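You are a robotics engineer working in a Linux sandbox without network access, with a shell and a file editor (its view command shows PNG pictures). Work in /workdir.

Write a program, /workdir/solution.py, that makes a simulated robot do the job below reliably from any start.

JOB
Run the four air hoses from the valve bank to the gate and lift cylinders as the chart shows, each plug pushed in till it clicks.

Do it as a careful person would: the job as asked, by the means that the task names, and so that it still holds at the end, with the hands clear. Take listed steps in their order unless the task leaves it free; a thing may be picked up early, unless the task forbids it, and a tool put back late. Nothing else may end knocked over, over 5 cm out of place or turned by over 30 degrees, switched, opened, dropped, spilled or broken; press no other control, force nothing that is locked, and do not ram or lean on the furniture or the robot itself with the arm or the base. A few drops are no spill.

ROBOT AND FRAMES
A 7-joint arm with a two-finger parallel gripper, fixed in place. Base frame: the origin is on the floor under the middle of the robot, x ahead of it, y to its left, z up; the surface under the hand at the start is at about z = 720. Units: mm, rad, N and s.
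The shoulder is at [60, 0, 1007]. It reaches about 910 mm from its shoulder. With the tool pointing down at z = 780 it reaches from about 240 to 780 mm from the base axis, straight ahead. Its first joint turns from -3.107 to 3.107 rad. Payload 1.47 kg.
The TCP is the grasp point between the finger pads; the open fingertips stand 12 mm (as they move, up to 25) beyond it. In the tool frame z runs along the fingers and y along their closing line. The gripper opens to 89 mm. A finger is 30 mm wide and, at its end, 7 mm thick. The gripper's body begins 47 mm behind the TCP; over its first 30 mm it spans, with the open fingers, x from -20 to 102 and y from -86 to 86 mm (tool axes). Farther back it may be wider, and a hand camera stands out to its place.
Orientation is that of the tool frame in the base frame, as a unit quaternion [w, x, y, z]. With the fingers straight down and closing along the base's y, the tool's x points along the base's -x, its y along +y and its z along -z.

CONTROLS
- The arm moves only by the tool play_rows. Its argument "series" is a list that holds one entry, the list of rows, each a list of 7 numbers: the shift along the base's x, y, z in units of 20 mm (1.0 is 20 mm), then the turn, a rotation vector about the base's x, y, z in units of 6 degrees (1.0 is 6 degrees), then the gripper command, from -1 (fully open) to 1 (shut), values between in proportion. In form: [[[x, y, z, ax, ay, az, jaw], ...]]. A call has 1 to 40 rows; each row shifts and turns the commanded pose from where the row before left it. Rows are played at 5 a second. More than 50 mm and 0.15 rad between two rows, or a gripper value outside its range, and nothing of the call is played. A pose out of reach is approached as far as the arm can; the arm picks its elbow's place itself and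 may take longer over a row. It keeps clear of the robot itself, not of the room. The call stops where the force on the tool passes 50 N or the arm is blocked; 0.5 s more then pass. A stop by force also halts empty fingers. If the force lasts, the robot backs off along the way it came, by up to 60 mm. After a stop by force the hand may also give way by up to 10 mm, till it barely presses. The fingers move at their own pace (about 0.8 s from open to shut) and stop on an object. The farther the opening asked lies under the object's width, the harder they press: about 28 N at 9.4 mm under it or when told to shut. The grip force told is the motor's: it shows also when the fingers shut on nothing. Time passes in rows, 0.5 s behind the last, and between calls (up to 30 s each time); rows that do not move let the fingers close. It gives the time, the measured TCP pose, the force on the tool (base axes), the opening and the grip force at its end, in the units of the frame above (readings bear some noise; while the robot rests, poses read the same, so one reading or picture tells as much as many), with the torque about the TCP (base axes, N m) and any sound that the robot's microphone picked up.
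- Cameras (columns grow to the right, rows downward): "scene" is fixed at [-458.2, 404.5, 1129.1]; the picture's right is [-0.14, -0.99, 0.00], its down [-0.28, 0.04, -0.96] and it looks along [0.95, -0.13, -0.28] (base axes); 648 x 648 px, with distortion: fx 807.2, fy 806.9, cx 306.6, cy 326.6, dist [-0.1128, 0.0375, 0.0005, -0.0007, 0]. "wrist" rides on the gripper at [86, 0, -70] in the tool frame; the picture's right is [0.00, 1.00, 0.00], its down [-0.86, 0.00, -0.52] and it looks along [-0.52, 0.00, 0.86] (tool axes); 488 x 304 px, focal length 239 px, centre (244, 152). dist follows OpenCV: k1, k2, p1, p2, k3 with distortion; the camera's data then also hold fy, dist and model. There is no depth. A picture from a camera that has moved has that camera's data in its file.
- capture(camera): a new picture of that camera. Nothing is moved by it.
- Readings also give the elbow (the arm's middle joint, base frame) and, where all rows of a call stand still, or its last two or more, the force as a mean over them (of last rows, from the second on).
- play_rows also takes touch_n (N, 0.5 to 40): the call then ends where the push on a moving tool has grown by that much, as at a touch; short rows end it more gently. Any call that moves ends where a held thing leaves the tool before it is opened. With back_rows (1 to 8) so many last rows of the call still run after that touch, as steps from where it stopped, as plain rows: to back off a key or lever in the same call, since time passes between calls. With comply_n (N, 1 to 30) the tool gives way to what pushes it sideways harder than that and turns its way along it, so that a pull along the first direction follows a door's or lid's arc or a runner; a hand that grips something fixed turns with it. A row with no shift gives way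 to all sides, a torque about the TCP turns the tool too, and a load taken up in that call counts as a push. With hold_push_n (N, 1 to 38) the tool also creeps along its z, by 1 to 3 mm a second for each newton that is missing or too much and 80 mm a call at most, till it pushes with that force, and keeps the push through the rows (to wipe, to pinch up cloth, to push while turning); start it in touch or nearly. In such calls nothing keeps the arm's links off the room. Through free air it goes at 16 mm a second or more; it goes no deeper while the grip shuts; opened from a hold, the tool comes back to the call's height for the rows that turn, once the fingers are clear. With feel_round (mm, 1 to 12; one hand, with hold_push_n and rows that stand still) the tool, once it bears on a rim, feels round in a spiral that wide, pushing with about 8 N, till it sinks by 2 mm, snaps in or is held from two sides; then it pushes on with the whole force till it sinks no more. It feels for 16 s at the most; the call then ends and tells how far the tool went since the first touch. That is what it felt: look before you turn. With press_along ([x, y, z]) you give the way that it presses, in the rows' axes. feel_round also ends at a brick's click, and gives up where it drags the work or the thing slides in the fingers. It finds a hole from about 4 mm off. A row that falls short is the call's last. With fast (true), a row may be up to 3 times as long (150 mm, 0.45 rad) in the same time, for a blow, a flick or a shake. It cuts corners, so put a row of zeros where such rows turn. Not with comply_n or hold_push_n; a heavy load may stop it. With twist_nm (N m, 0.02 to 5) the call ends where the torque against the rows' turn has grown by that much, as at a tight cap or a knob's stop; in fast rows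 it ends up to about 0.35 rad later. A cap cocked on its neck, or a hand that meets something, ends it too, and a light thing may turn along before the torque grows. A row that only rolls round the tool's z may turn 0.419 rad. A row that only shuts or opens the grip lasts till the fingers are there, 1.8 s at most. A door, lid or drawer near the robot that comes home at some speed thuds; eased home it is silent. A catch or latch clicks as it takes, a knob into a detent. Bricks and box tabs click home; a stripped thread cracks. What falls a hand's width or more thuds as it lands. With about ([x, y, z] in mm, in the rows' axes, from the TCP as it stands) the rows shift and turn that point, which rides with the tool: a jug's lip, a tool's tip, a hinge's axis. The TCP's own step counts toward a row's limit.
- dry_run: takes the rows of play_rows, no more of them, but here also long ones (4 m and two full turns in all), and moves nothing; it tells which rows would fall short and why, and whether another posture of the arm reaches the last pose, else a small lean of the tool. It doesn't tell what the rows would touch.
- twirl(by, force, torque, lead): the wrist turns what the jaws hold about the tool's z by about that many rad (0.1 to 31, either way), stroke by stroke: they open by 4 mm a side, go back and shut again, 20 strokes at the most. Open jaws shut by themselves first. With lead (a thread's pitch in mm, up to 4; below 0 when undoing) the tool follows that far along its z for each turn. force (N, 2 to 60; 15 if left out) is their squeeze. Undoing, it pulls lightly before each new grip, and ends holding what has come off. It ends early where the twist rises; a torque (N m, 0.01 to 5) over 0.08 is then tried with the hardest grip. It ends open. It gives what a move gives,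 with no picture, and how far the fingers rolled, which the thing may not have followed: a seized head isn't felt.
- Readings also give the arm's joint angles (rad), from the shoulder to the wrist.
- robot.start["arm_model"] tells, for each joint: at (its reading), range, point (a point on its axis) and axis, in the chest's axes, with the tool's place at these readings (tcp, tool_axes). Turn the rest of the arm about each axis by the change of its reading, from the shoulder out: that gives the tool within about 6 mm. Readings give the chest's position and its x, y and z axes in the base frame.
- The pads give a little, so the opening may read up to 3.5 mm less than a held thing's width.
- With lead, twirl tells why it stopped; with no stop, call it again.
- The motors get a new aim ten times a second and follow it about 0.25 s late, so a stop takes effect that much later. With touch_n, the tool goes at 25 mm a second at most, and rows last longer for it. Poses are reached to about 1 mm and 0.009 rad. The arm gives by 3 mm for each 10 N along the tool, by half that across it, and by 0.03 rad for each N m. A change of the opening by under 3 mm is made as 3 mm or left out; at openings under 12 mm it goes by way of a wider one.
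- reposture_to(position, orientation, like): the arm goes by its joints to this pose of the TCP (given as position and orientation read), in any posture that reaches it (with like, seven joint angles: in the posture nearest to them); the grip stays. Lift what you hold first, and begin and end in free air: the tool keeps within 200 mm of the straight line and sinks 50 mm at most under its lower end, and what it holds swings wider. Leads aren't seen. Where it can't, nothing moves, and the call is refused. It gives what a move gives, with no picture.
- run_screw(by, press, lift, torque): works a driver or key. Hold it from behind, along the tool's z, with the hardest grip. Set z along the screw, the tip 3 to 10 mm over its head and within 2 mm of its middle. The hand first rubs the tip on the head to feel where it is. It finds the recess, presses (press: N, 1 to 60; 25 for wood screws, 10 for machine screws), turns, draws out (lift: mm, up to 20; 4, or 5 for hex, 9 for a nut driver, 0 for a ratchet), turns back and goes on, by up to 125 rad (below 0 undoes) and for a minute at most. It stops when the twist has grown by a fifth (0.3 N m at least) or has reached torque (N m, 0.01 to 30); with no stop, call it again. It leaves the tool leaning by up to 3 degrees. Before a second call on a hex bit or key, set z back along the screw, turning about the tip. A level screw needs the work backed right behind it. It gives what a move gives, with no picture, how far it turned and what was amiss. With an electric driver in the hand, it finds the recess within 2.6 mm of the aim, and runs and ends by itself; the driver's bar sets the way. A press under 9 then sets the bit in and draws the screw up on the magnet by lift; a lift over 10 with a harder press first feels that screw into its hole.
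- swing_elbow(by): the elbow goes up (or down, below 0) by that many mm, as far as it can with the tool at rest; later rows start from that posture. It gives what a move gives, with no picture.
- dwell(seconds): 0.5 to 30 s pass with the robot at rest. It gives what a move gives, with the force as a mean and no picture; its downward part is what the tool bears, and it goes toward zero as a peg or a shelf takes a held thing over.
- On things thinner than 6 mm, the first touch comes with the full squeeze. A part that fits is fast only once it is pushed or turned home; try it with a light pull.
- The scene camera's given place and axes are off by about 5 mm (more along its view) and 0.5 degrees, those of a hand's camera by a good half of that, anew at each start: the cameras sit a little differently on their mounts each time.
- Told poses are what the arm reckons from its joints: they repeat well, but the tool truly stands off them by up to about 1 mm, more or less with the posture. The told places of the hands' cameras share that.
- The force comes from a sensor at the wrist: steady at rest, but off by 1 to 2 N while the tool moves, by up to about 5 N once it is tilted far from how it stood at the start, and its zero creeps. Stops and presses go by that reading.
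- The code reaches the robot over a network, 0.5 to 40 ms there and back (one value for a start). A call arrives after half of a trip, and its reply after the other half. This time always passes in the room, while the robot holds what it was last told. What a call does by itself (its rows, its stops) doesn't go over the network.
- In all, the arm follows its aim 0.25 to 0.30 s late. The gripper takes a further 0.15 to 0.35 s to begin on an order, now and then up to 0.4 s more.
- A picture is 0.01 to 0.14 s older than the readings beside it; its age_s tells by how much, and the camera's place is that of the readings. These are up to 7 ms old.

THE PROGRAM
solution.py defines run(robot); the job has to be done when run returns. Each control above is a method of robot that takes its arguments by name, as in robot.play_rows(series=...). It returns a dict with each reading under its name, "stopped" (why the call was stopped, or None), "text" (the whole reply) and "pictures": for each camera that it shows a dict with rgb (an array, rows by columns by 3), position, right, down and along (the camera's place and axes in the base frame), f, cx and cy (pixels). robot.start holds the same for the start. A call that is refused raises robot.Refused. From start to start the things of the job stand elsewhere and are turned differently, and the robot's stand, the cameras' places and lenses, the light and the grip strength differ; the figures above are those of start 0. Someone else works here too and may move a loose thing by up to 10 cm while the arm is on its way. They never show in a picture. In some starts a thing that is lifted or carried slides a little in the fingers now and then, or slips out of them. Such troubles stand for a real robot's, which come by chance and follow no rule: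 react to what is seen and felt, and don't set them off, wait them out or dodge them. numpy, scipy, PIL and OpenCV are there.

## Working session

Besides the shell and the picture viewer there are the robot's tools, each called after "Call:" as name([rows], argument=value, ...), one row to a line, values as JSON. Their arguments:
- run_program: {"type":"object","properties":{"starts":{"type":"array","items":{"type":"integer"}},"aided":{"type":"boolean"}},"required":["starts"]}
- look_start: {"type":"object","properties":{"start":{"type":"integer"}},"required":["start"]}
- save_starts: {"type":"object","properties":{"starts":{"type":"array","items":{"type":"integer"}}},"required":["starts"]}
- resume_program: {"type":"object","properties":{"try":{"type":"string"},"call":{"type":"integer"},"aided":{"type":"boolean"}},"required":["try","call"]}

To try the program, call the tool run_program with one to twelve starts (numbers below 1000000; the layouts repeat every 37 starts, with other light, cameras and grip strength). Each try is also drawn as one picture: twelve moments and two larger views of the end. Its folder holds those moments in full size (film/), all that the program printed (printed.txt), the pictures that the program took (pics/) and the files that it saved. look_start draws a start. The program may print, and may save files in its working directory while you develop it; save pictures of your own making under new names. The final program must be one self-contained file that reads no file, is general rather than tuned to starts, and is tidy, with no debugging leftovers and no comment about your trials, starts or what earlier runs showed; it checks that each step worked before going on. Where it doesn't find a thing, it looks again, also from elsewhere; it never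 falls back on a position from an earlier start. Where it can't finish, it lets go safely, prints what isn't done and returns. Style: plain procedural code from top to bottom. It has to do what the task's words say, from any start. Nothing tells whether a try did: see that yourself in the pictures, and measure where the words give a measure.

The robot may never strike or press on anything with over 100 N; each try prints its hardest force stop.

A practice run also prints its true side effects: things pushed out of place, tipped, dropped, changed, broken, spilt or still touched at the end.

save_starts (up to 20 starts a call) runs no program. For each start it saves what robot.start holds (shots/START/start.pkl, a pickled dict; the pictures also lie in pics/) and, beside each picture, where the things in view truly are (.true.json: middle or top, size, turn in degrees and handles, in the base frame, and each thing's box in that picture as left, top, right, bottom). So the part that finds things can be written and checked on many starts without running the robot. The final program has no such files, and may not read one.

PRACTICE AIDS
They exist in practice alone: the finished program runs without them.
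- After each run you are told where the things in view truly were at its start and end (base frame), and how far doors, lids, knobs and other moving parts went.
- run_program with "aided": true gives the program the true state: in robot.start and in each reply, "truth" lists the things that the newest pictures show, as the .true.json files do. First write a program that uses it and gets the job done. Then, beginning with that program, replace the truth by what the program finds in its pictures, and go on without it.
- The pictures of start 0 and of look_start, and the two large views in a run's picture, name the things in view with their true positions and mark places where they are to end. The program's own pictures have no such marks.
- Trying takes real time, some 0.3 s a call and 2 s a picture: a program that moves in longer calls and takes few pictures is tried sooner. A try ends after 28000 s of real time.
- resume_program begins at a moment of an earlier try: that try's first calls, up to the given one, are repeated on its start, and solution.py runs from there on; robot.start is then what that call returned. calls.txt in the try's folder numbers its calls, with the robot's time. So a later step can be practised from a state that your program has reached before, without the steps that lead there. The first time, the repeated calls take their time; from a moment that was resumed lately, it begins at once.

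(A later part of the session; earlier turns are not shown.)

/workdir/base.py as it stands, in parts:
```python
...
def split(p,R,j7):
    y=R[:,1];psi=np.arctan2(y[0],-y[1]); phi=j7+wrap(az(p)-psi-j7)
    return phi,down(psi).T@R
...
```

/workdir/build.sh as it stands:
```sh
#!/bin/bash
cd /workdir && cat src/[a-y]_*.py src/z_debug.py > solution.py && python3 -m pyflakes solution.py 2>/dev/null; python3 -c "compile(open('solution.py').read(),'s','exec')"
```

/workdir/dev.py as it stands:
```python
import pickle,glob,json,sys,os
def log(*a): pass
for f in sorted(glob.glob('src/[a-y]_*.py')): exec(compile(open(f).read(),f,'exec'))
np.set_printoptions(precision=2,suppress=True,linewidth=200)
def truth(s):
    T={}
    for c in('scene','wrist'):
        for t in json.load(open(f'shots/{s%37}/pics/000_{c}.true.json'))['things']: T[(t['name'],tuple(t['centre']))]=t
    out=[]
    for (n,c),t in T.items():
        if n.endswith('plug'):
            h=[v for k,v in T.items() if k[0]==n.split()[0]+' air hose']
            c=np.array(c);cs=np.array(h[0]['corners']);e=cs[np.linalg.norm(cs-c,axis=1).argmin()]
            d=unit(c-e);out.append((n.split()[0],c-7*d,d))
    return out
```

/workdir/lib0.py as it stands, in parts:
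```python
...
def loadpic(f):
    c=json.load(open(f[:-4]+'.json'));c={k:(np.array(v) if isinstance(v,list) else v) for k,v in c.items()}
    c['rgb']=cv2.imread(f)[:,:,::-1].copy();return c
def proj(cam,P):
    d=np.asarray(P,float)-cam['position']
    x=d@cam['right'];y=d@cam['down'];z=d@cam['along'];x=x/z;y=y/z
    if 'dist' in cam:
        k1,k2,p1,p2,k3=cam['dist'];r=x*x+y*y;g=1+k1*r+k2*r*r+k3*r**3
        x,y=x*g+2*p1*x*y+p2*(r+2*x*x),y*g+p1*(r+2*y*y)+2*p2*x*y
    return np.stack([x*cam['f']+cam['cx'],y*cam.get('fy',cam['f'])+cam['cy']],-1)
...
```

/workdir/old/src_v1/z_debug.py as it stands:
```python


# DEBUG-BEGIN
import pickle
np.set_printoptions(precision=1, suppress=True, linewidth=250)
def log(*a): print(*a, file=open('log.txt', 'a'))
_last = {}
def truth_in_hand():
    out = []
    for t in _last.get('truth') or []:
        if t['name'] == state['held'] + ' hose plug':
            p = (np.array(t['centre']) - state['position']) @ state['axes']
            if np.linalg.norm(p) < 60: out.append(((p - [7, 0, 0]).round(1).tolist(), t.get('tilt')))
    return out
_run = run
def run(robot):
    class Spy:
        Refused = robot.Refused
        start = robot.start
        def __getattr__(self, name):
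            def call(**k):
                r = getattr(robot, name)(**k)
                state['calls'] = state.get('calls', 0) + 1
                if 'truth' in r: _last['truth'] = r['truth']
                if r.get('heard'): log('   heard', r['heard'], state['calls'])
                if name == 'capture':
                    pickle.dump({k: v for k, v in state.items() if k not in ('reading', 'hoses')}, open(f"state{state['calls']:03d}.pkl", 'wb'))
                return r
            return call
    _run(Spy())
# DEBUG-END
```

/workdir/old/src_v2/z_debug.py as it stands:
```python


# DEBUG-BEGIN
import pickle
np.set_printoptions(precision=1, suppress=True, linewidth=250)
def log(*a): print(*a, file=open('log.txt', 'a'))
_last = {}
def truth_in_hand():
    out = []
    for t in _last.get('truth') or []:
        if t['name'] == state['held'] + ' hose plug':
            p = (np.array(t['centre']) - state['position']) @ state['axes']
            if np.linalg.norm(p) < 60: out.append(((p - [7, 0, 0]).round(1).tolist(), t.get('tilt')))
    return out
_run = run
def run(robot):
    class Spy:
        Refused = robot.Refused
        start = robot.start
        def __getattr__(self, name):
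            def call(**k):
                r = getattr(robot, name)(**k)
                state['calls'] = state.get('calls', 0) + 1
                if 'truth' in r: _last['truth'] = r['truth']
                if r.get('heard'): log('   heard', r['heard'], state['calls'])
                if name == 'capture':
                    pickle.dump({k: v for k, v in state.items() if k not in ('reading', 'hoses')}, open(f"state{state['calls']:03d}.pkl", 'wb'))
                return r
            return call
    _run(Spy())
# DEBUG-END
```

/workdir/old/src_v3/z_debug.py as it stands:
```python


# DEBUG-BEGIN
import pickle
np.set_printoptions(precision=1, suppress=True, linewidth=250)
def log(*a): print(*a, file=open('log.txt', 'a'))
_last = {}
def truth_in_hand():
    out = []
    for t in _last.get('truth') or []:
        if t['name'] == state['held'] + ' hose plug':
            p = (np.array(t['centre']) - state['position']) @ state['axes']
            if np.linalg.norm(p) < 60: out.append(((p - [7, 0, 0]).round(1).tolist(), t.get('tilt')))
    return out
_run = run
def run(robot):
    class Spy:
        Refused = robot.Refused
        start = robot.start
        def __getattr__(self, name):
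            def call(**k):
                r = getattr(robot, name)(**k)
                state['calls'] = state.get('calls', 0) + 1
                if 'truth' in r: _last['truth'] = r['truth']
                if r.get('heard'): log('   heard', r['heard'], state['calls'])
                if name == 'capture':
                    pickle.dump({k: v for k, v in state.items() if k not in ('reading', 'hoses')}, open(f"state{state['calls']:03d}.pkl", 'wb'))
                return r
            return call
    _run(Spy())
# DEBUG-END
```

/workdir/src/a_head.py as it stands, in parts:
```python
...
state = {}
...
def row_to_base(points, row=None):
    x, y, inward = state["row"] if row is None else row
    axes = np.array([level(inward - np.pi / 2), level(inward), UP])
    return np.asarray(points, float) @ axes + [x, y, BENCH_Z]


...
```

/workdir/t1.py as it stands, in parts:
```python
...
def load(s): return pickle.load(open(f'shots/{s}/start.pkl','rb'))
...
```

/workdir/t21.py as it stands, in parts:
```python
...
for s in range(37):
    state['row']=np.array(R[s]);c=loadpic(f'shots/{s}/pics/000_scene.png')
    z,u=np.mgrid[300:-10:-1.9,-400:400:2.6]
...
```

Call:
run_program(starts=[312,318,324,315,329,331,304,298,297,300,301,303])

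```text
start 312: the program ran to its end; ended at 580 s after 373 calls; force stops 0; side effects: none; picture: runs/049_start312/film.png
truly, at the start (base frame, mm): red air hose middle [620.0, 383.0, 724.0]; red hose plug middle [474.0, 596.0, 728.0], turned 178.0 degrees; red hose plug middle [765.0, 170.0, 728.0], turned -171.0 degrees; blue air hose middle [358.0, 221.0, 724.0]; blue hose plug middle [201.0, 426.0, 728.0], turned 66.0 degrees; blue hose plug middle [515.0, 17.0, 728.0], turned -153.0 degrees; yellow air hose middle [711.0, 317.0, 724.0]; yellow hose plug middle [547.0, 516.0, 728.0], turned -158.0 degrees; yellow hose plug middle [875.0, 118.0, 728.0], turned 147.0 degrees; green air hose middle [471.0, 201.0, 724.0]; green hose plug middle [272.0, 365.0, 728.0], turned 143.0 degrees; green hose plug middle [671.0, 37.0, 728.0], turned -149.0 degrees
truly, at the end (base frame, mm): red air hose middle [324.0, 251.0, 740.0]; red hose plug middle [374.0, 388.0, 762.0], turned 139.0 degrees; red hose plug middle [467.0, 295.0, 762.0], turned 136.0 degrees; blue air hose middle [529.0, 75.0, 743.0]; blue hose plug middle [499.0, 263.0, 762.0], turned -43.0 degrees; blue hose plug middle [720.0, 42.0, 762.0], turned -63.0 degrees; yellow air hose middle [342.0, 264.0, 742.0]; yellow hose plug middle [311.0, 452.0, 762.0], turned 134.0 degrees; yellow hose plug middle [532.0, 230.0, 762.0], turned 135.0 degrees; green air hose middle [509.0, 67.0, 739.0]; green hose plug middle [564.0, 198.0, 762.0], turned -52.0 degrees; green hose plug middle [657.0, 105.0, 762.0], turned -53.0 degrees
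All eight plugs are home.

start 318: the program ran to its end; ended at 687 s after 439 calls; force stops 0; side effects: none; picture: runs/049_start318/film.png
truly, at the start (base frame, mm): red air hose middle [677.0, 284.0, 724.0]; red hose plug middle [495.0, 462.0, 728.0], turned 75.0 degrees; red hose plug middle [898.0, 157.0, 728.0], turned -119.0 degrees; blue air hose middle [588.0, 56.0, 724.0]; blue hose plug middle [422.0, 253.0, 728.0], turned 68.0 degrees; blue hose plug middle [755.0, -141.0, 728.0], turned -150.0 degrees; yellow air hose middle [751.0, 212.0, 726.0]; yellow hose plug middle [593.0, 417.0, 728.0], turned -139.0 degrees; green air hose middle [531.0, 39.0, 724.0]; green hose plug middle [353.0, 226.0, 728.0], turned 138.0 degrees; green hose plug middle [709.0, -148.0, 728.0], turned -156.0 degrees
truly, at the end (base frame, mm): red air hose middle [395.0, 180.0, 740.0]; red hose plug middle [445.0, 317.0, 762.0], turned 136.0 degrees; red hose plug middle [537.0, 225.0, 762.0], turned 135.0 degrees; blue air hose middle [600.0, 4.0, 743.0]; blue hose plug middle [570.0, 192.0, 762.0], turned 136.0 degrees; blue hose plug middle [791.0, -29.0, 762.0], turned 135.0 degrees; yellow air hose middle [413.0, 196.0, 741.0]; yellow hose plug middle [381.0, 381.0, 762.0], turned 136.0 degrees; yellow hose plug middle [602.0, 160.0, 762.0], turned 135.0 degrees; green air hose middle [582.0, -6.0, 739.0]; green hose plug middle [635.0, 127.0, 762.0], turned -45.0 degrees; green hose plug middle [728.0, 34.0, 762.0], turned -59.0 degrees
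Looking again: something is in the way of the yellow plug.
All eight plugs are home.

start 324: the program ran to its end; ended at 717 s after 433 calls; force stops 0; side effects: none; picture: runs/049_start324/film.png
truly, at the start (base frame, mm): red air hose middle [311.0, 541.0, 724.0]; red hose plug middle [53.0, 536.0, 728.0], turned -125.0 degrees; red hose plug middle [569.0, 545.0, 728.0], turned -114.0 degrees; blue air hose middle [276.0, 343.0, 725.0]; blue hose plug middle [25.0, 292.0, 728.0], turned 96.0 degrees; blue hose plug middle [526.0, 404.0, 728.0], turned -79.0 degrees; yellow air hose middle [216.0, 585.0, 724.0]; yellow hose plug middle [-40.0, 553.0, 728.0], turned -100.0 degrees; yellow hose plug middle [472.0, 616.0, 728.0], turned -155.0 degrees; green air hose middle [228.0, 368.0, 724.0]; green hose plug middle [-30.0, 372.0, 728.0], turned 142.0 degrees; green hose plug middle [485.0, 351.0, 728.0], turned -102.0 degrees
truly, at the end (base frame, mm): red air hose middle [99.0, 307.0, 740.0]; red hose plug middle [40.0, 439.0, 762.0], turned -175.0 degrees; red hose plug middle [171.0, 439.0, 762.0], turned 180.0 degrees; blue air hose middle [372.0, 327.0, 743.0]; blue hose plug middle [217.0, 439.0, 762.0], turned 1.0 degrees; blue hose plug middle [530.0, 439.0, 762.0], turned -8.0 degrees; yellow air hose middle [104.0, 328.0, 741.0]; yellow hose plug middle [-50.0, 439.0, 762.0], turned 2.0 degrees; yellow hose plug middle [263.0, 439.0, 762.0], turned -3.0 degrees; green air hose middle [363.0, 308.0, 739.0]; green hose plug middle [309.0, 439.0, 762.0], turned -3.0 degrees; green hose plug middle [440.0, 439.0, 762.0], turned -9.0 degrees
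All eight plugs are home.

start 315: the program ran to its end; ended at 738 s after 464 calls; force stops 0; side effects: none; picture: runs/049_start315/film.png
truly, at the start (base frame, mm): red air hose middle [206.0, 590.0, 724.0]; red hose plug middle [-50.0, 562.0, 728.0], turned 151.0 degrees; red hose plug middle [463.0, 616.0, 728.0], turned -149.0 degrees; blue air hose middle [60.0, 372.0, 724.0]; blue hose plug middle [-197.0, 358.0, 728.0], turned 106.0 degrees; blue hose plug middle [318.0, 385.0, 728.0], turned -95.0 degrees; yellow air hose middle [257.0, 555.0, 725.0]; yellow hose plug middle [25.0, 655.0, 728.0], turned -120.0 degrees; yellow hose plug middle [508.0, 539.0, 728.0], turned 102.0 degrees; green air hose middle [216.0, 347.0, 725.0]; green hose plug middle [-40.0, 379.0, 729.0], turned 4.0 degrees; green hose plug middle [472.0, 318.0, 728.0], turned -101.0 degrees; hose chart middle [100.0, 791.0, 853.0], turned -10.0 degrees
truly, at the end (base frame, mm): red air hose middle [-1.0, 307.0, 740.0]; red hose plug middle [-60.0, 439.0, 762.0], turned -15.0 degrees; red hose plug middle [71.0, 439.0, 762.0], turned -179.0 degrees; blue air hose middle [270.0, 328.0, 739.0]; blue hose plug middle [117.0, 439.0, 762.0], turned 1.0 degrees; blue hose plug middle [430.0, 439.0, 762.0], turned -9.0 degrees; yellow air hose middle [5.0, 329.0, 742.0]; yellow hose plug middle [-150.0, 439.0, 762.0], turned 180.0 degrees; yellow hose plug middle [163.0, 439.0, 762.0], turned 180.0 degrees; green air hose middle [271.0, 307.0, 739.0]; green hose plug middle [209.0, 439.0, 762.0], turned 1.0 degrees; green hose plug middle [340.0, 439.0, 762.0], turned 0.0 degrees
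Looking again: something is in the way of the green plug.
Looking again: something is in the way of the blue plug.
All eight plugs are home.

start 329: the program ran to its end; ended at 633 s after 405 calls; force stops 0; side effects: none; picture: runs/049_start329/film.png
truly, at the start (base frame, mm): red air hose middle [629.0, 212.0, 724.0]; blue air hose middle [504.0, 36.0, 724.0]; blue hose plug middle [305.0, 200.0, 728.0], turned 78.0 degrees; blue hose plug middle [703.0, -128.0, 728.0], turned -140.0 degrees; yellow air hose middle [638.0, 342.0, 724.0]; yellow hose plug middle [451.0, 520.0, 728.0], turned -151.0 degrees; yellow hose plug middle [825.0, 164.0, 728.0], turned 154.0 degrees; green air hose middle [396.0, 194.0, 724.0]; green hose plug middle [190.0, 350.0, 728.0], turned 147.0 degrees; green hose plug middle [602.0, 39.0, 728.0], turned -146.0 degrees
truly, at the end (base frame, mm): red air hose middle [323.0, 181.0, 739.0]; red hose plug middle [374.0, 317.0, 762.0], turned -45.0 degrees; red hose plug middle [467.0, 225.0, 762.0], turned 135.0 degrees; blue air hose middle [529.0, 4.0, 744.0]; blue hose plug middle [499.0, 192.0, 762.0], turned -46.0 degrees; blue hose plug middle [720.0, -29.0, 762.0], turned 136.0 degrees; yellow air hose middle [340.0, 193.0, 748.0]; yellow hose plug middle [310.0, 381.0, 762.0], turned -58.0 degrees; yellow hose plug middle [532.0, 160.0, 762.0], turned 136.0 degrees; green air hose middle [510.0, -4.0, 739.0]; green hose plug middle [564.0, 127.0, 762.0], turned -50.0 degrees; green hose plug middle [657.0, 35.0, 762.0], turned -81.0 degrees
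All eight plugs are home.

start 331: the program ran to its end; ended at 679 s after 428 calls; force stops 0; side effects: none; picture: runs/049_start331/film.png
truly, at the start (base frame, mm): red air hose middle [214.0, 561.0, 724.0]; red hose plug middle [-43.0, 539.0, 728.0], turned -122.0 degrees; red hose plug middle [472.0, 582.0, 728.0], turned -111.0 degrees; blue air hose middle [119.0, 344.0, 724.0]; blue hose plug middle [-134.0, 397.0, 728.0], turned 87.0 degrees; blue hose plug middle [371.0, 288.0, 728.0], turned -106.0 degrees; yellow air hose middle [109.0, 607.0, 724.0]; yellow hose plug middle [-147.0, 577.0, 728.0], turned -100.0 degrees; yellow hose plug middle [365.0, 638.0, 728.0], turned -156.0 degrees; green air hose middle [268.0, 313.0, 726.0]; green hose plug middle [11.0, 296.0, 728.0], turned 93.0 degrees; green hose plug middle [526.0, 330.0, 728.0], turned -86.0 degrees; hose chart middle [234.0, 780.0, 853.0], turned -5.0 degrees
truly, at the end (base frame, mm): red air hose middle [49.0, 307.0, 740.0]; red hose plug middle [-10.0, 439.0, 762.0], turned -21.0 degrees; red hose plug middle [121.0, 439.0, 762.0], turned -179.0 degrees; blue air hose middle [319.0, 328.0, 739.0]; blue hose plug middle [167.0, 439.0, 762.0], turned 0.0 degrees; blue hose plug middle [479.0, 439.0, 762.0], turned -9.0 degrees; yellow air hose middle [54.0, 328.0, 741.0]; yellow hose plug middle [213.0, 439.0, 762.0], turned -179.0 degrees; green air hose middle [319.0, 307.0, 740.0]; green hose plug middle [259.0, 439.0, 762.0], turned -4.0 degrees; green hose plug middle [390.0, 439.0, 762.0], turned -1.0 degrees
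All eight plugs are home.

start 304: the program ran to its end; ended at 697 s after 444 calls; force stops 0; side effects: none; picture: runs/049_start304/film.png
truly, at the start (base frame, mm): red air hose middle [652.0, 204.0, 725.0]; red hose plug middle [472.0, 388.0, 729.0], turned -117.0 degrees; red hose plug middle [860.0, 55.0, 729.0], turned 37.0 degrees; blue air hose middle [500.0, 83.0, 725.0]; blue hose plug middle [355.0, 297.0, 729.0], turned -47.0 degrees; blue hose plug middle [650.0, -127.0, 729.0], turned -46.0 degrees; yellow air hose middle [695.0, 194.0, 727.0]; yellow hose plug middle [545.0, 404.0, 728.0], turned 30.0 degrees; yellow hose plug middle [861.0, -3.0, 728.0], turned -134.0 degrees; green air hose middle [427.0, 150.0, 726.0]; green hose plug middle [226.0, 292.0, 728.0], turned -138.0 degrees; green hose plug middle [670.0, 121.0, 729.0], turned 79.0 degrees
truly, at the end (base frame, mm): red air hose middle [332.0, 174.0, 744.0]; red hose plug middle [374.0, 317.0, 762.0], turned 134.0 degrees; red hose plug middle [467.0, 225.0, 762.0], turned 136.0 degrees; blue air hose middle [534.0, 2.0, 745.0]; blue hose plug middle [499.0, 192.0, 762.0], turned 136.0 degrees; blue hose plug middle [720.0, -29.0, 762.0], turned 126.0 degrees; yellow air hose middle [345.0, 190.0, 746.0]; yellow hose plug middle [311.0, 381.0, 762.0], turned -47.0 degrees; yellow hose plug middle [532.0, 160.0, 762.0], turned -46.0 degrees; green air hose middle [522.0, -17.0, 744.0]; green hose plug middle [564.0, 127.0, 762.0], turned -38.0 degrees; green hose plug middle [657.0, 34.0, 762.0], turned -44.0 degrees
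All eight plugs are home.

start 298: the program ran to its end; ended at 823 s after 509 calls; force stops 0; side effects: none; picture: runs/049_start298/film.png
truly, at the start (base frame, mm): red air hose middle [634.0, 260.0, 724.0]; red hose plug middle [445.0, 435.0, 728.0], turned 62.0 degrees; red hose plug middle [819.0, 83.0, 728.0], turned 93.0 degrees; blue air hose middle [388.0, 192.0, 724.0]; blue hose plug middle [197.0, 365.0, 728.0], turned 70.0 degrees; blue hose plug middle [579.0, 18.0, 728.0], turned -144.0 degrees; yellow air hose middle [610.0, 360.0, 725.0]; yellow hose plug middle [440.0, 542.0, 728.0], turned -120.0 degrees; yellow hose plug middle [691.0, 125.0, 728.0], turned -9.0 degrees; green air hose middle [509.0, 38.0, 724.0]; green hose plug middle [327.0, 221.0, 728.0], turned 141.0 degrees; green hose plug middle [690.0, -145.0, 728.0], turned -157.0 degrees
truly, at the end (base frame, mm): red air hose middle [323.0, 181.0, 740.0]; red hose plug middle [374.0, 317.0, 762.0], turned -45.0 degrees; red hose plug middle [467.0, 225.0, 762.0], turned -45.0 degrees; blue air hose middle [529.0, 3.0, 743.0]; blue hose plug middle [499.0, 191.0, 762.0], turned -44.0 degrees; blue hose plug middle [720.0, -29.0, 762.0], turned -154.0 degrees; yellow air hose middle [341.0, 195.0, 740.0]; yellow hose plug middle [311.0, 381.0, 762.0], turned 135.0 degrees; yellow hose plug middle [531.0, 159.0, 762.0], turned 136.0 degrees; green air hose middle [510.0, -4.0, 739.0]; green hose plug middle [564.0, 127.0, 762.0], turned -76.0 degrees; green hose plug middle [657.0, 34.0, 762.0], turned 137.0 degrees
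Looking again: something is in the way of the yellow plug.
Looking again: the red plug did not click into valve 1.
All eight plugs are home.

start 297: the program ran to its end; ended at 648 s after 404 calls; force stops 0; side effects: none; picture: runs/049_start297/film.png
truly, at the start (base frame, mm): red air hose middle [729.0, 178.0, 725.0]; red hose plug middle [550.0, 364.0, 728.0], turned -133.0 degrees; red hose plug middle [899.0, -15.0, 728.0], turned 43.0 degrees; blue air hose middle [378.0, 135.0, 724.0]; blue hose plug middle [551.0, -56.0, 728.0], turned -148.0 degrees; yellow air hose middle [703.0, 211.0, 724.0]; yellow hose plug middle [480.0, 340.0, 728.0], turned 146.0 degrees; yellow hose plug middle [913.0, 65.0, 728.0], turned 57.0 degrees; green air hose middle [487.0, 96.0, 724.0]; green hose plug middle [338.0, 307.0, 728.0], turned 128.0 degrees; green hose plug middle [635.0, -115.0, 728.0], turned -164.0 degrees
truly, at the end (base frame, mm): red air hose middle [359.0, 146.0, 739.0]; red hose plug middle [409.0, 282.0, 762.0], turned -49.0 degrees; red hose plug middle [502.0, 189.0, 762.0], turned 136.0 degrees; blue air hose middle [564.0, -31.0, 744.0]; blue hose plug middle [535.0, 157.0, 762.0], turned -45.0 degrees; blue hose plug middle [756.0, -64.0, 762.0], turned -57.0 degrees; yellow air hose middle [375.0, 158.0, 748.0]; yellow hose plug middle [346.0, 346.0, 762.0], turned -163.0 degrees; yellow hose plug middle [567.0, 124.0, 762.0], turned 135.0 degrees; green air hose middle [545.0, -39.0, 739.0]; green hose plug middle [600.0, 92.0, 762.0], turned -49.0 degrees; green hose plug middle [692.0, -1.0, 762.0], turned -50.0 degrees
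Looking again: the red plug did not click into valve 1.
All eight plugs are home.

start 300: the program ran to its end; ended at 598 s after 383 calls; force stops 0; side effects: none; picture: runs/049_start300/film.png
truly, at the start (base frame, mm): red air hose middle [670.0, 239.0, 724.0]; red hose plug middle [489.0, 423.0, 728.0], turned -172.0 degrees; red hose plug middle [851.0, 55.0, 728.0], turned -161.0 degrees; blue air hose middle [404.0, 229.0, 725.0]; blue hose plug middle [244.0, 432.0, 728.0], turned -140.0 degrees; blue hose plug middle [556.0, 20.0, 728.0], turned 35.0 degrees; yellow air hose middle [699.0, 342.0, 724.0]; yellow hose plug middle [515.0, 523.0, 728.0], turned -152.0 degrees; yellow hose plug middle [883.0, 161.0, 728.0], turned 153.0 degrees; green air hose middle [367.0, 219.0, 724.0]; green hose plug middle [169.0, 380.0, 728.0], turned 52.0 degrees; green hose plug middle [589.0, 89.0, 728.0], turned -140.0 degrees
truly, at the end (base frame, mm): red air hose middle [324.0, 251.0, 739.0]; red hose plug middle [374.0, 388.0, 762.0], turned 134.0 degrees; red hose plug middle [467.0, 295.0, 762.0], turned 135.0 degrees; blue air hose middle [530.0, 74.0, 744.0]; blue hose plug middle [499.0, 263.0, 762.0], turned -44.0 degrees; blue hose plug middle [720.0, 42.0, 762.0], turned 136.0 degrees; yellow air hose middle [340.0, 263.0, 748.0]; yellow hose plug middle [311.0, 452.0, 762.0], turned -47.0 degrees; yellow hose plug middle [532.0, 230.0, 762.0], turned -46.0 degrees; green air hose middle [513.0, 63.0, 739.0]; green hose plug middle [564.0, 198.0, 762.0], turned -49.0 degrees; green hose plug middle [657.0, 105.0, 762.0], turned -53.0 degrees
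All eight plugs are home.

start 301: the program ran to its end; ended at 844 s after 508 calls; force stops 0; side effects: none; picture: runs/049_start301/film.png
truly, at the start (base frame, mm): red air hose middle [480.0, 369.0, 724.0]; red hose plug middle [295.0, 548.0, 728.0], turned -171.0 degrees; red hose plug middle [665.0, 190.0, 728.0], turned -159.0 degrees; blue air hose middle [288.0, 199.0, 724.0]; blue hose plug middle [106.0, 382.0, 728.0], turned 72.0 degrees; blue hose plug middle [471.0, 17.0, 728.0], turned -146.0 degrees; yellow air hose middle [580.0, 385.0, 724.0]; yellow hose plug middle [381.0, 549.0, 728.0], turned -147.0 degrees; yellow hose plug middle [779.0, 220.0, 728.0], turned 158.0 degrees; green air hose middle [521.0, 70.0, 724.0]; green hose plug middle [342.0, 256.0, 728.0], turned 138.0 degrees; green hose plug middle [700.0, -116.0, 728.0], turned -156.0 degrees
truly, at the end (base frame, mm): red air hose middle [289.0, 216.0, 739.0]; red hose plug middle [339.0, 353.0, 762.0], turned 133.0 degrees; red hose plug middle [431.0, 260.0, 762.0], turned 135.0 degrees; blue air hose middle [521.0, 44.0, 770.0]; blue hose plug middle [464.0, 227.0, 762.0], turned -40.0 degrees; blue hose plug middle [685.0, 6.0, 762.0], turned -67.0 degrees; yellow air hose middle [304.0, 229.0, 749.0]; yellow hose plug middle [275.0, 416.0, 762.0], turned -130.0 degrees; yellow hose plug middle [496.0, 195.0, 762.0], turned 135.0 degrees; green air hose middle [478.0, 27.0, 741.0]; green hose plug middle [529.0, 162.0, 762.0], turned -47.0 degrees; green hose plug middle [621.0, 70.0, 762.0], turned -44.0 degrees
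Looking again: the green plug did not click into lift A.
Looking again: the red plug did not click into valve 1.
All eight plugs are home.

start 303: the program ran to its end; ended at 643 s after 398 calls; force stops 0; side effects: none; picture: runs/049_start303/film.png
truly, at the start (base frame, mm): red air hose middle [556.0, 300.0, 724.0]; red hose plug middle [382.0, 490.0, 728.0], turned -174.0 degrees; red hose plug middle [731.0, 110.0, 728.0], turned -163.0 degrees; blue air hose middle [463.0, 146.0, 724.0]; blue hose plug middle [284.0, 332.0, 728.0], turned 71.0 degrees; blue hose plug middle [641.0, -41.0, 728.0], turned -147.0 degrees; yellow air hose middle [688.0, 258.0, 724.0]; yellow hose plug middle [486.0, 419.0, 728.0], turned -146.0 degrees; yellow hose plug middle [889.0, 97.0, 728.0], turned 159.0 degrees; green air hose middle [384.0, 137.0, 724.0]; green hose plug middle [189.0, 306.0, 728.0], turned 143.0 degrees; green hose plug middle [579.0, -32.0, 728.0], turned -150.0 degrees; hose chart middle [746.0, 410.0, 853.0], turned -50.0 degrees
truly, at the end (base frame, mm): red air hose middle [323.0, 181.0, 739.0]; red hose plug middle [374.0, 317.0, 762.0], turned -43.0 degrees; red hose plug middle [467.0, 225.0, 762.0], turned 142.0 degrees; blue air hose middle [529.0, 3.0, 744.0]; blue hose plug middle [499.0, 192.0, 762.0], turned -45.0 degrees; blue hose plug middle [720.0, -29.0, 762.0], turned -50.0 degrees; yellow air hose middle [340.0, 193.0, 748.0]; yellow hose plug middle [311.0, 381.0, 762.0], turned -44.0 degrees; yellow hose plug middle [532.0, 160.0, 762.0], turned 138.0 degrees; green air hose middle [510.0, -4.0, 739.0]; green hose plug middle [564.0, 127.0, 762.0], turned -49.0 degrees; green hose plug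 middle [657.0, 34.0, 762.0], turned -47.0 degrees
Looking again: the red plug did not click into valve 1.
All eight plugs are home.
```

```bash
cd /workdir && python3 chartmove.py 049; ls runs/049_start301/film
```

```text
049_start297 380 shift mm: median 0.3  80% 1.0
049_start298 287 shift mm: median 0.3  80% 0.7
049_start300 170 shift mm: median 0.4  80% 0.9
049_start301 243 shift mm: median 0.3  80% 0.7
049_start303 326 shift mm: median 0.3  80% 0.9
049_start304 279 shift mm: median 0.3  80% 0.6
049_start312 323 shift mm: median 0.3  80% 0.7
049_start315 314 shift mm: median 0.3  80% 0.8
049_start318 268 shift mm: median 0.3  80% 0.7
049_start324 357 shift mm: median 0.2  80% 0.6
049_start329 285 shift mm: median 0.3  80% 0.7
049_start331 300 shift mm: median 0.3  80% 0.7
00_0s.png
01_48s.png
02_73s.png
03_112s.png
04_140s.png
05_202s.png
06_258s.png
07_368s.png
08_459s.png
09_638s.png
10_746s.png
11_844s.png
```

View /workdir/runs/049_start301/film.png

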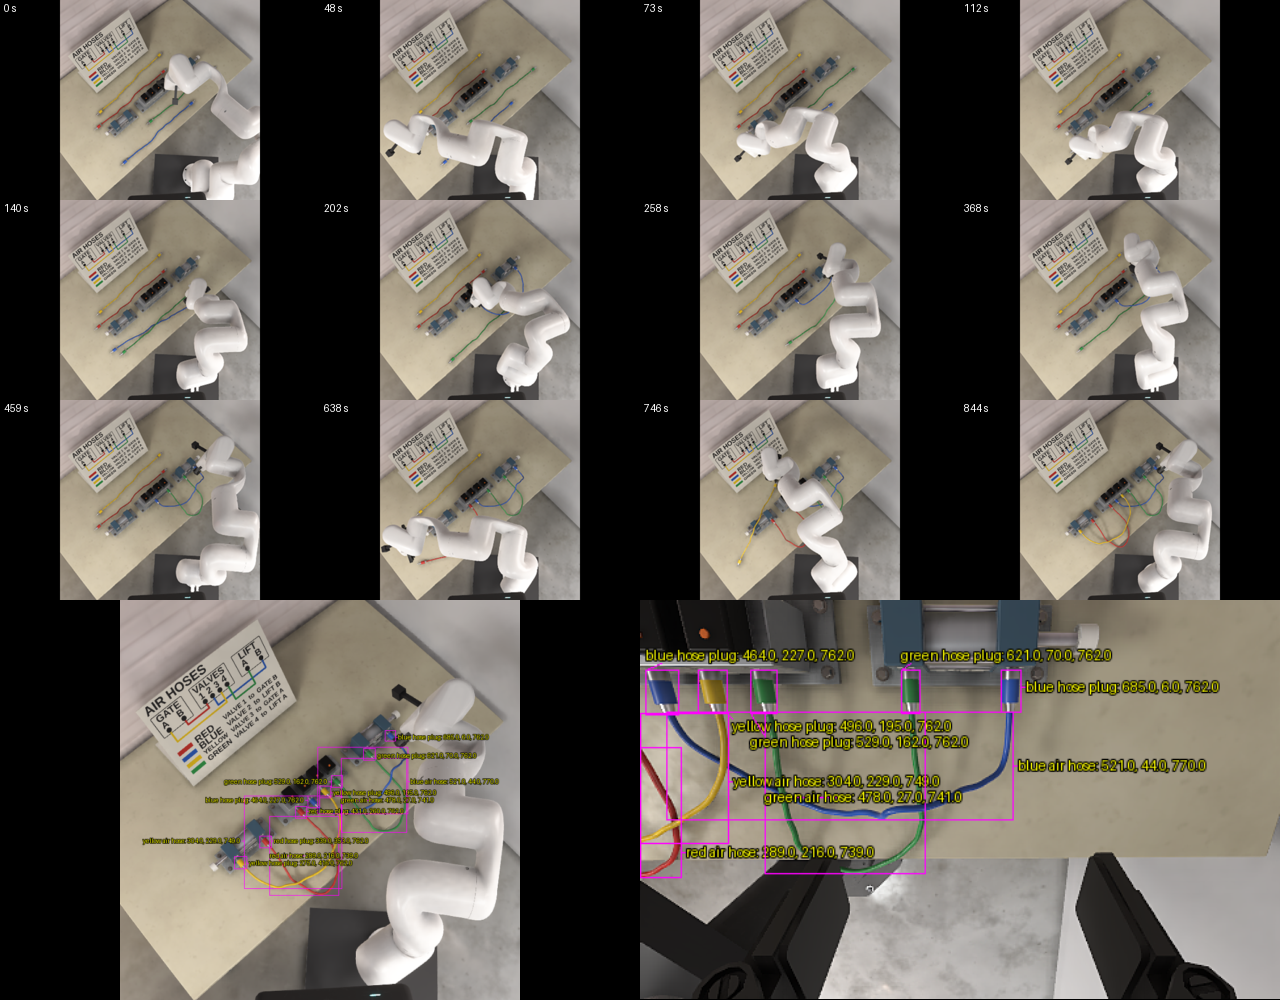

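```bash
cd /workdir && ls runs/049_start301/pics | tail -8; python3 - <<'EOF'
from PIL import Image
import glob
fs=sorted(glob.glob('runs/049_start301/pics/*wrist.png'))
ims=[Image.open(f).convert('RGB') for f in fs[-4:]]
W=Image.new('RGB',(488*2,304*2+400))
for i,m in enumerate(ims): W.paste(m,((i%2)*488,(i//2)*304))
e=Image.open('runs/049_start301/film/11_844s.png').convert('RGB');print(e.size)
w,h=e.size
W.paste(e.crop((int(w*.2),int(h*.3),int(w*.85),int(h*.8))).resize((520,400),Image.LANCZOS),(0,608))
W.save('v/a.png')
EOF
```

```text
552_wrist.json
552_wrist.png
554_wrist.json
554_wrist.png
556_wrist.json
556_wrist.png
558_wrist.json
558_wrist.png
(640, 400)
```

View /workdir/v/a.png

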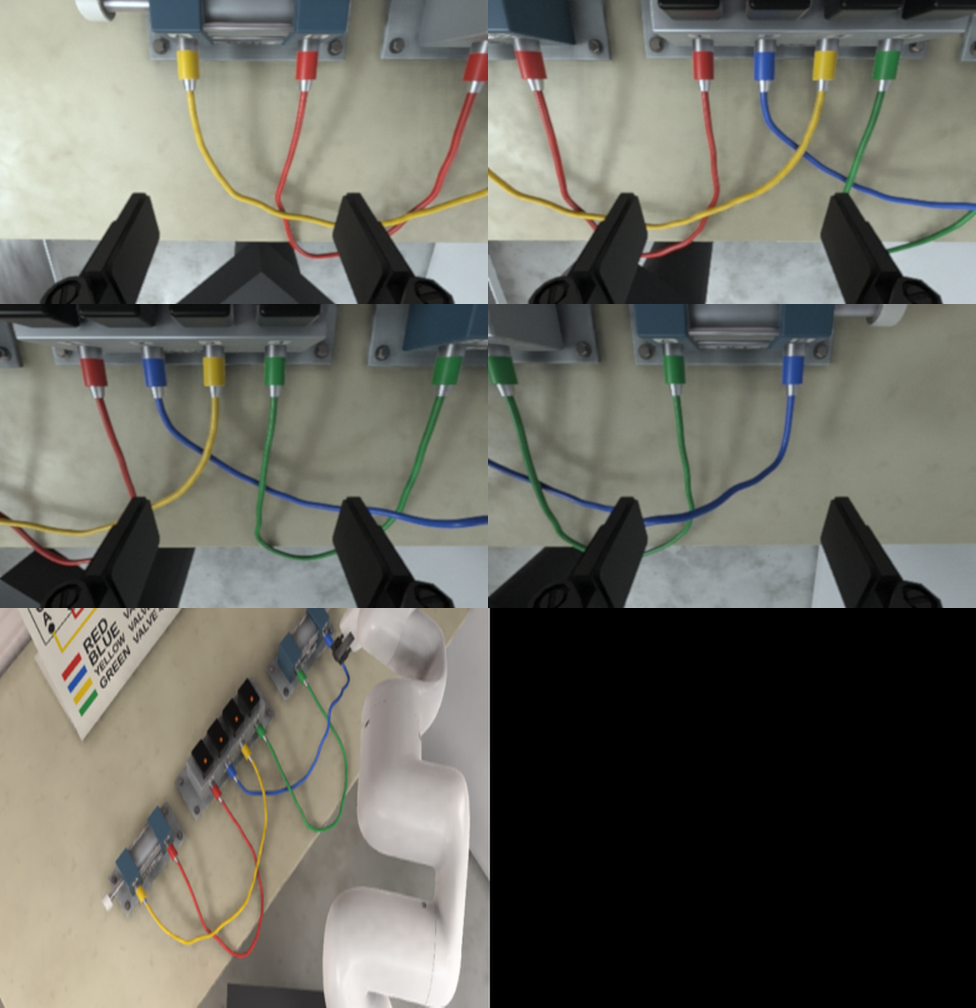

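```bash
cd /workdir && python3 - <<'EOF'
from PIL import Image, ImageDraw
import glob,re,cv2,numpy as np
best={}
for d in sorted(glob.glob('runs/*_start*')):
    s=int(d.split('start')[1]); f=glob.glob(d+'/film/00_0s.png')
    if f: best[s%37]=f[0]
print(len(best))
# rectify each chart onto one reference by feature matching
ref=cv2.imread(best[5]); sift=cv2.SIFT_create(contrastThreshold=0.02)
up=lambda m: cv2.resize(m,None,fx=3,fy=3,interpolation=cv2.INTER_CUBIC)
cv2.imwrite('v/b.png',up(ref))
EOF
```

```text
37
```

```bash
cd /workdir && cat chartmove.py; ls v | head -50; ls shots | wc -l
```

```text
# chartmove.py NNN : how far the chart moved between the first and the later film frames
import sys,glob,cv2,numpy as np,pickle,json
exec(open('dev.py').read())
from lib0 import loadpic,proj
sift=cv2.SIFT_create(contrastThreshold=0.02)
for d in sorted(g for a in sys.argv[1:] for g in glob.glob(f'runs/{a}_*')):
    s=int(d.split('start')[1]);state['row']=np.array(pickle.load(open('rows.pkl','rb'))[s%37])
    c=loadpic(d+'/pics/000_scene.png');a=cv2.cvtColor(c['rgb'],cv2.COLOR_RGB2GRAY)
    P=row_to_base([[u,255+.45*z,z] for u in(-330,230) for z in(10,250)]);m=np.zeros(a.shape,'u1');cv2.fillConvexPoly(m,cv2.convexHull(proj(c,P).astype('i4')),255)
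    mm=np.linalg.norm(P.mean(0)-c['position'])/c['f']
    f=sorted(glob.glob(d+'/film/*.png'))[-1];b=cv2.imread(f,0);
    cols=np.where(b.max(0)>0)[0];b=b[:,cols[0]:cols[-1]+1];b=cv2.resize(b,a.shape[::-1],interpolation=cv2.INTER_CUBIC)
    ka,da=sift.detectAndCompute(a,m);kb,db=sift.detectAndCompute(b,None)
    M=[x for x,y in cv2.BFMatcher().knnMatch(da,db,k=2) if x.distance<.7*y.distance]
    D=np.array([np.subtract(kb[x.trainIdx].pt,ka[x.queryIdx].pt) for x in M]);L=np.linalg.norm(D,axis=1)*mm
    print(d[5:],len(M),'shift mm: median %.1f  80%% %.1f'%(np.median(L),np.percentile(L,80)))
a.jpg
a.png
b.jpg
b.png
scene0.jpg
scene18.jpg
scene27.jpg
scene36.jpg
scene9.jpg
sh17.png
sh3.png
sv2.png
sv3.png
sv5.png
sv8.png
t24.pkl
wrist0.jpg
wrist20.jpg
37
```

```bash
cd /workdir && cat > t27.py <<'EOF'
import cv2
exec(open('dev.py').read())
from lib0 import loadpic,proj
rows=pickle.load(open('rows.pkl','rb'))
sift=cv2.SIFT_create(contrastThreshold=0.02)
def rect(s):
    state['row']=np.array(rows[s]);c=loadpic(f'shots/{s}/pics/000_scene.png')
    z,u=np.mgrid[290:-30:-1.0,-380:300:1.0]
    P=row_to_base(np.stack([u,255+.45*z,z],-1).reshape(-1,3));px=proj(c,P).reshape(*u.shape,2).astype('f4')
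    return cv2.remap(c['rgb'],px[...,0],px[...,1],cv2.INTER_CUBIC)
T=[cv2.resize(rect(s),(340,160),interpolation=cv2.INTER_AREA) for s in range(37)]
for s,t in enumerate(T): cv2.putText(t,str(s),(3,15),0,.5,(255,0,0),1)
T+= [T[0]*0]*3
cv2.imwrite('v/a.png',np.vstack([np.hstack(T[i:i+5]) for i in range(0,40,5)])[...,::-1])
EOF
python3 t27.py
```

```text
(no output)
```

View /workdir/v/a.png

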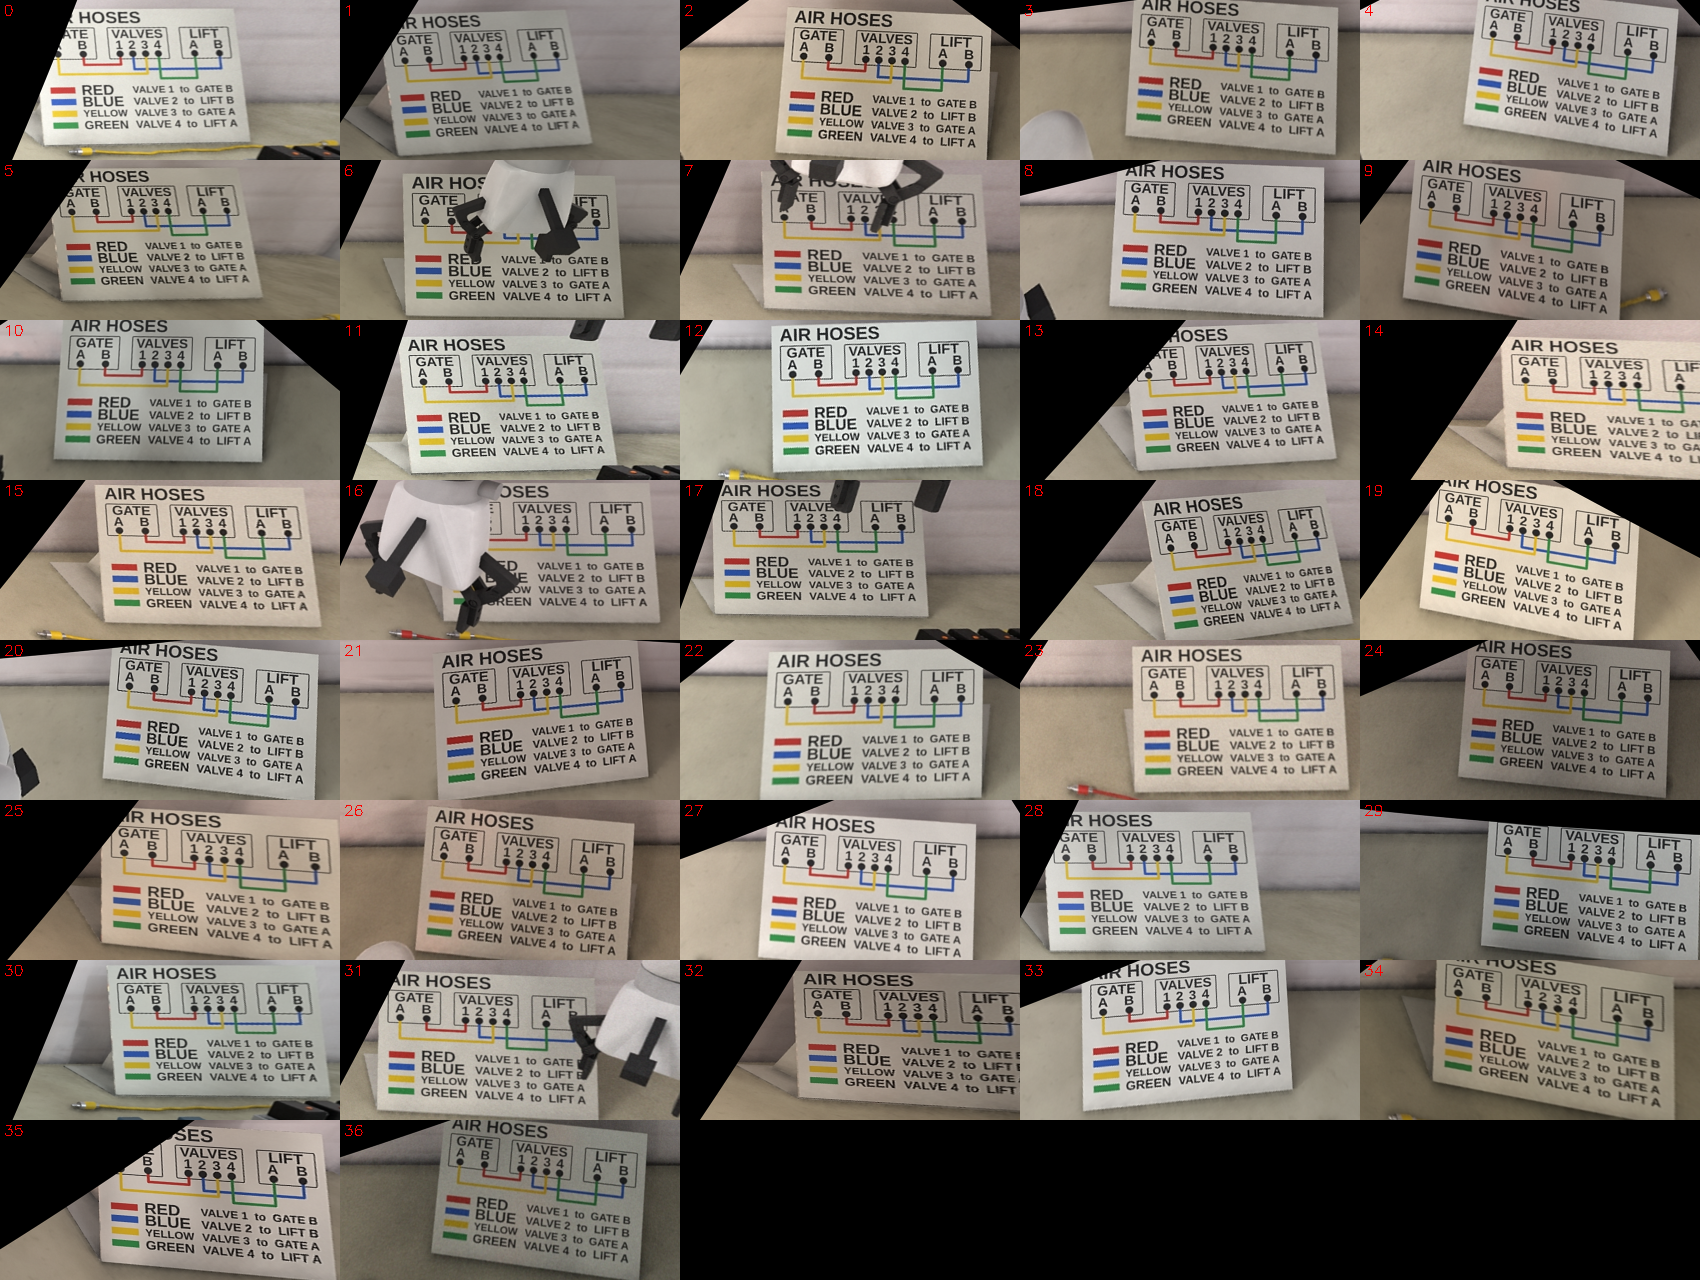

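```bash
cd /workdir && ./build.sh; for d in runs/04[0-8]_*; do [ -f $d/log.txt ] && grep -h "^grip\|push\|===" $d/log.txt | python3 -c "
import sys,re
cur=None;g=None;n=0;out=[]
for l in sys.stdin:
    if l.startswith('grip'): g=re.findall(r'-?\d+\.?\d*',l)[:3];n=0
    if 'push' in l:
        n+=1
        if 'snap' in l: print(' '.join(l.split()[1:3]).replace(' ','_'),g[2],n)
"; done | awk '{k=$1; c[k]++; if($3>3) r[k]++; d[k]+=$2} END{for(k in c) print k,c[k],r[k]+0,d[k]/c[k]}' | sort
```

```text
gate_A 27 3 17.5778
gate_B 27 4 17.6815
lift_A 28 4 18.0536
lift_B 34 0 18.0471
valve_1 29 3 18.6862
valve_2 26 3 17.95
valve_3 27 2 18.4778
valve_4 26 0 17.8577Traceback (most recent call last):
  File "<string>", line 8, in <module>
    if 'snap' in l: print(' '.join(l.split()[1:3]).replace(' ','_'),g[2],n)
                                                                    ~^^^
TypeError: 'NoneType' object is not subscriptable
```

Call:
run_program(starts=[297,298,301,303])

```text
start 297: the program ran to its end; ended at 645 s after 422 calls; force stops 0; side effects: none; picture: runs/050_start297/film.png
truly, at the start (base frame, mm): red air hose middle [729.0, 178.0, 725.0]; red hose plug middle [550.0, 364.0, 728.0], turned -133.0 degrees; red hose plug middle [899.0, -15.0, 728.0], turned 43.0 degrees; blue air hose middle [378.0, 135.0, 724.0]; blue hose plug middle [551.0, -56.0, 728.0], turned -148.0 degrees; yellow air hose middle [703.0, 211.0, 724.0]; yellow hose plug middle [480.0, 340.0, 728.0], turned 146.0 degrees; yellow hose plug middle [913.0, 65.0, 728.0], turned 57.0 degrees; green air hose middle [487.0, 96.0, 724.0]; green hose plug middle [338.0, 307.0, 728.0], turned 128.0 degrees; green hose plug middle [635.0, -115.0, 728.0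], turned -164.0 degrees
truly, at the end (base frame, mm): red air hose middle [360.0, 145.0, 740.0]; red hose plug middle [409.0, 282.0, 762.0], turned 134.0 degrees; red hose plug middle [502.0, 189.0, 762.0], turned 135.0 degrees; blue air hose middle [564.0, -32.0, 744.0]; blue hose plug middle [535.0, 157.0, 762.0], turned -45.0 degrees; blue hose plug middle [756.0, -64.0, 762.0], turned -47.0 degrees; yellow air hose middle [375.0, 157.0, 747.0]; yellow hose plug middle [346.0, 346.0, 762.0], turned -42.0 degrees; yellow hose plug middle [567.0, 124.0, 762.0], turned -47.0 degrees; green air hose middle [545.0, -40.0, 739.0]; green hose plug middle [600.0, 92.0, 762.0], turned -54.0 degrees; green hose plug middle [692.0, -1.0, 762.0], turned -55.0 degrees
All eight plugs are home.

start 298: the program ran to its end; ended at 765 s after 472 calls; force stops 0; side effects: none; picture: runs/050_start298/film.png
truly, at the start (base frame, mm): red air hose middle [634.0, 260.0, 724.0]; red hose plug middle [445.0, 435.0, 728.0], turned 62.0 degrees; red hose plug middle [819.0, 83.0, 728.0], turned 93.0 degrees; blue air hose middle [388.0, 192.0, 724.0]; blue hose plug middle [197.0, 365.0, 728.0], turned 70.0 degrees; blue hose plug middle [579.0, 18.0, 728.0], turned -144.0 degrees; yellow air hose middle [610.0, 360.0, 725.0]; yellow hose plug middle [440.0, 542.0, 728.0], turned -120.0 degrees; yellow hose plug middle [691.0, 125.0, 728.0], turned -9.0 degrees; green air hose middle [509.0, 38.0, 724.0]; green hose plug middle [327.0, 221.0, 728.0], turned 141.0 degrees; green hose plug middle [690.0, -145.0, 728.0], turned -157.0 degrees
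truly, at the end (base frame, mm): red air hose middle [324.0, 181.0, 740.0]; red hose plug middle [374.0, 317.0, 762.0], turned 138.0 degrees; red hose plug middle [467.0, 225.0, 762.0], turned 135.0 degrees; blue air hose middle [529.0, 4.0, 743.0]; blue hose plug middle [499.0, 192.0, 762.0], turned -43.0 degrees; blue hose plug middle [720.0, -29.0, 762.0], turned -56.0 degrees; yellow air hose middle [341.0, 195.0, 740.0]; yellow hose plug middle [311.0, 381.0, 762.0], turned 136.0 degrees; yellow hose plug middle [532.0, 160.0, 762.0], turned 134.0 degrees; green air hose middle [510.0, -4.0, 739.0]; green hose plug middle [564.0, 127.0, 762.0], turned -49.0 degrees; green hose plug middle [657.0, 34.0, 762.0], turned -50.0 degrees
Looking again: something is in the way of the yellow plug.
Looking again: the red plug did not click into valve 1.
All eight plugs are home.

start 301: the program ran to its end; ended at 760 s after 459 calls; force stops 0; side effects: none; picture: runs/050_start301/film.png
truly, at the start (base frame, mm): red air hose middle [480.0, 369.0, 724.0]; red hose plug middle [295.0, 548.0, 728.0], turned -171.0 degrees; red hose plug middle [665.0, 190.0, 728.0], turned -159.0 degrees; blue air hose middle [288.0, 199.0, 724.0]; blue hose plug middle [106.0, 382.0, 728.0], turned 72.0 degrees; blue hose plug middle [471.0, 17.0, 728.0], turned -146.0 degrees; yellow air hose middle [580.0, 385.0, 724.0]; yellow hose plug middle [381.0, 549.0, 728.0], turned -147.0 degrees; yellow hose plug middle [779.0, 220.0, 728.0], turned 158.0 degrees; green air hose middle [521.0, 70.0, 724.0]; green hose plug middle [342.0, 256.0, 728.0], turned 138.0 degrees; green hose plug middle [700.0, -116.0, 728.0], turned -156.0 degrees
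truly, at the end (base frame, mm): red air hose middle [289.0, 216.0, 739.0]; red hose plug middle [339.0, 353.0, 762.0], turned 135.0 degrees; red hose plug middle [431.0, 260.0, 762.0], turned 136.0 degrees; blue air hose middle [494.0, 41.0, 739.0]; blue hose plug middle [464.0, 227.0, 762.0], turned -45.0 degrees; blue hose plug middle [685.0, 6.0, 762.0], turned -58.0 degrees; yellow air hose middle [305.0, 228.0, 748.0]; yellow hose plug middle [275.0, 416.0, 762.0], turned -47.0 degrees; yellow hose plug middle [496.0, 195.0, 762.0], turned -54.0 degrees; green air hose middle [487.0, 18.0, 744.0]; green hose plug middle [529.0, 162.0, 762.0], turned 135.0 degrees; green hose plug middle [622.0, 70.0, 762.0], turned -29.0 degrees
Looking again: the red plug did not click into valve 1.
All eight plugs are home.

start 303: the program ran to its end; ended at 603 s after 392 calls; force stops 0; side effects: none; picture: runs/050_start303/film.png
truly, at the start (base frame, mm): red air hose middle [556.0, 300.0, 724.0]; red hose plug middle [382.0, 490.0, 728.0], turned -174.0 degrees; red hose plug middle [731.0, 110.0, 728.0], turned -163.0 degrees; blue air hose middle [463.0, 146.0, 724.0]; blue hose plug middle [284.0, 332.0, 728.0], turned 71.0 degrees; blue hose plug middle [641.0, -41.0, 728.0], turned -147.0 degrees; yellow air hose middle [688.0, 258.0, 724.0]; yellow hose plug middle [486.0, 419.0, 728.0], turned -146.0 degrees; yellow hose plug middle [889.0, 97.0, 728.0], turned 159.0 degrees; green air hose middle [384.0, 137.0, 724.0]; green hose plug middle [189.0, 306.0, 728.0], turned 143.0 degrees; green hose plug middle [579.0, -32.0, 728.0], turned -150.0 degrees; hose chart middle [746.0, 410.0, 853.0], turned -50.0 degrees
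truly, at the end (base frame, mm): red air hose middle [324.0, 181.0, 739.0]; red hose plug middle [374.0, 317.0, 762.0], turned -46.0 degrees; red hose plug middle [467.0, 225.0, 762.0], turned 136.0 degrees; blue air hose middle [529.0, 4.0, 744.0]; blue hose plug middle [499.0, 192.0, 762.0], turned -46.0 degrees; blue hose plug middle [720.0, -29.0, 762.0], turned -47.0 degrees; yellow air hose middle [340.0, 193.0, 748.0]; yellow hose plug middle [311.0, 381.0, 762.0], turned -46.0 degrees; yellow hose plug middle [532.0, 160.0, 762.0], turned -47.0 degrees; green air hose middle [511.0, -5.0, 740.0]; green hose plug middle [564.0, 127.0, 762.0], turned -49.0 degrees; green hose plug middle [657.0, 34.0, 762.0], turned -49.0 degrees
All eight plugs are home.
```

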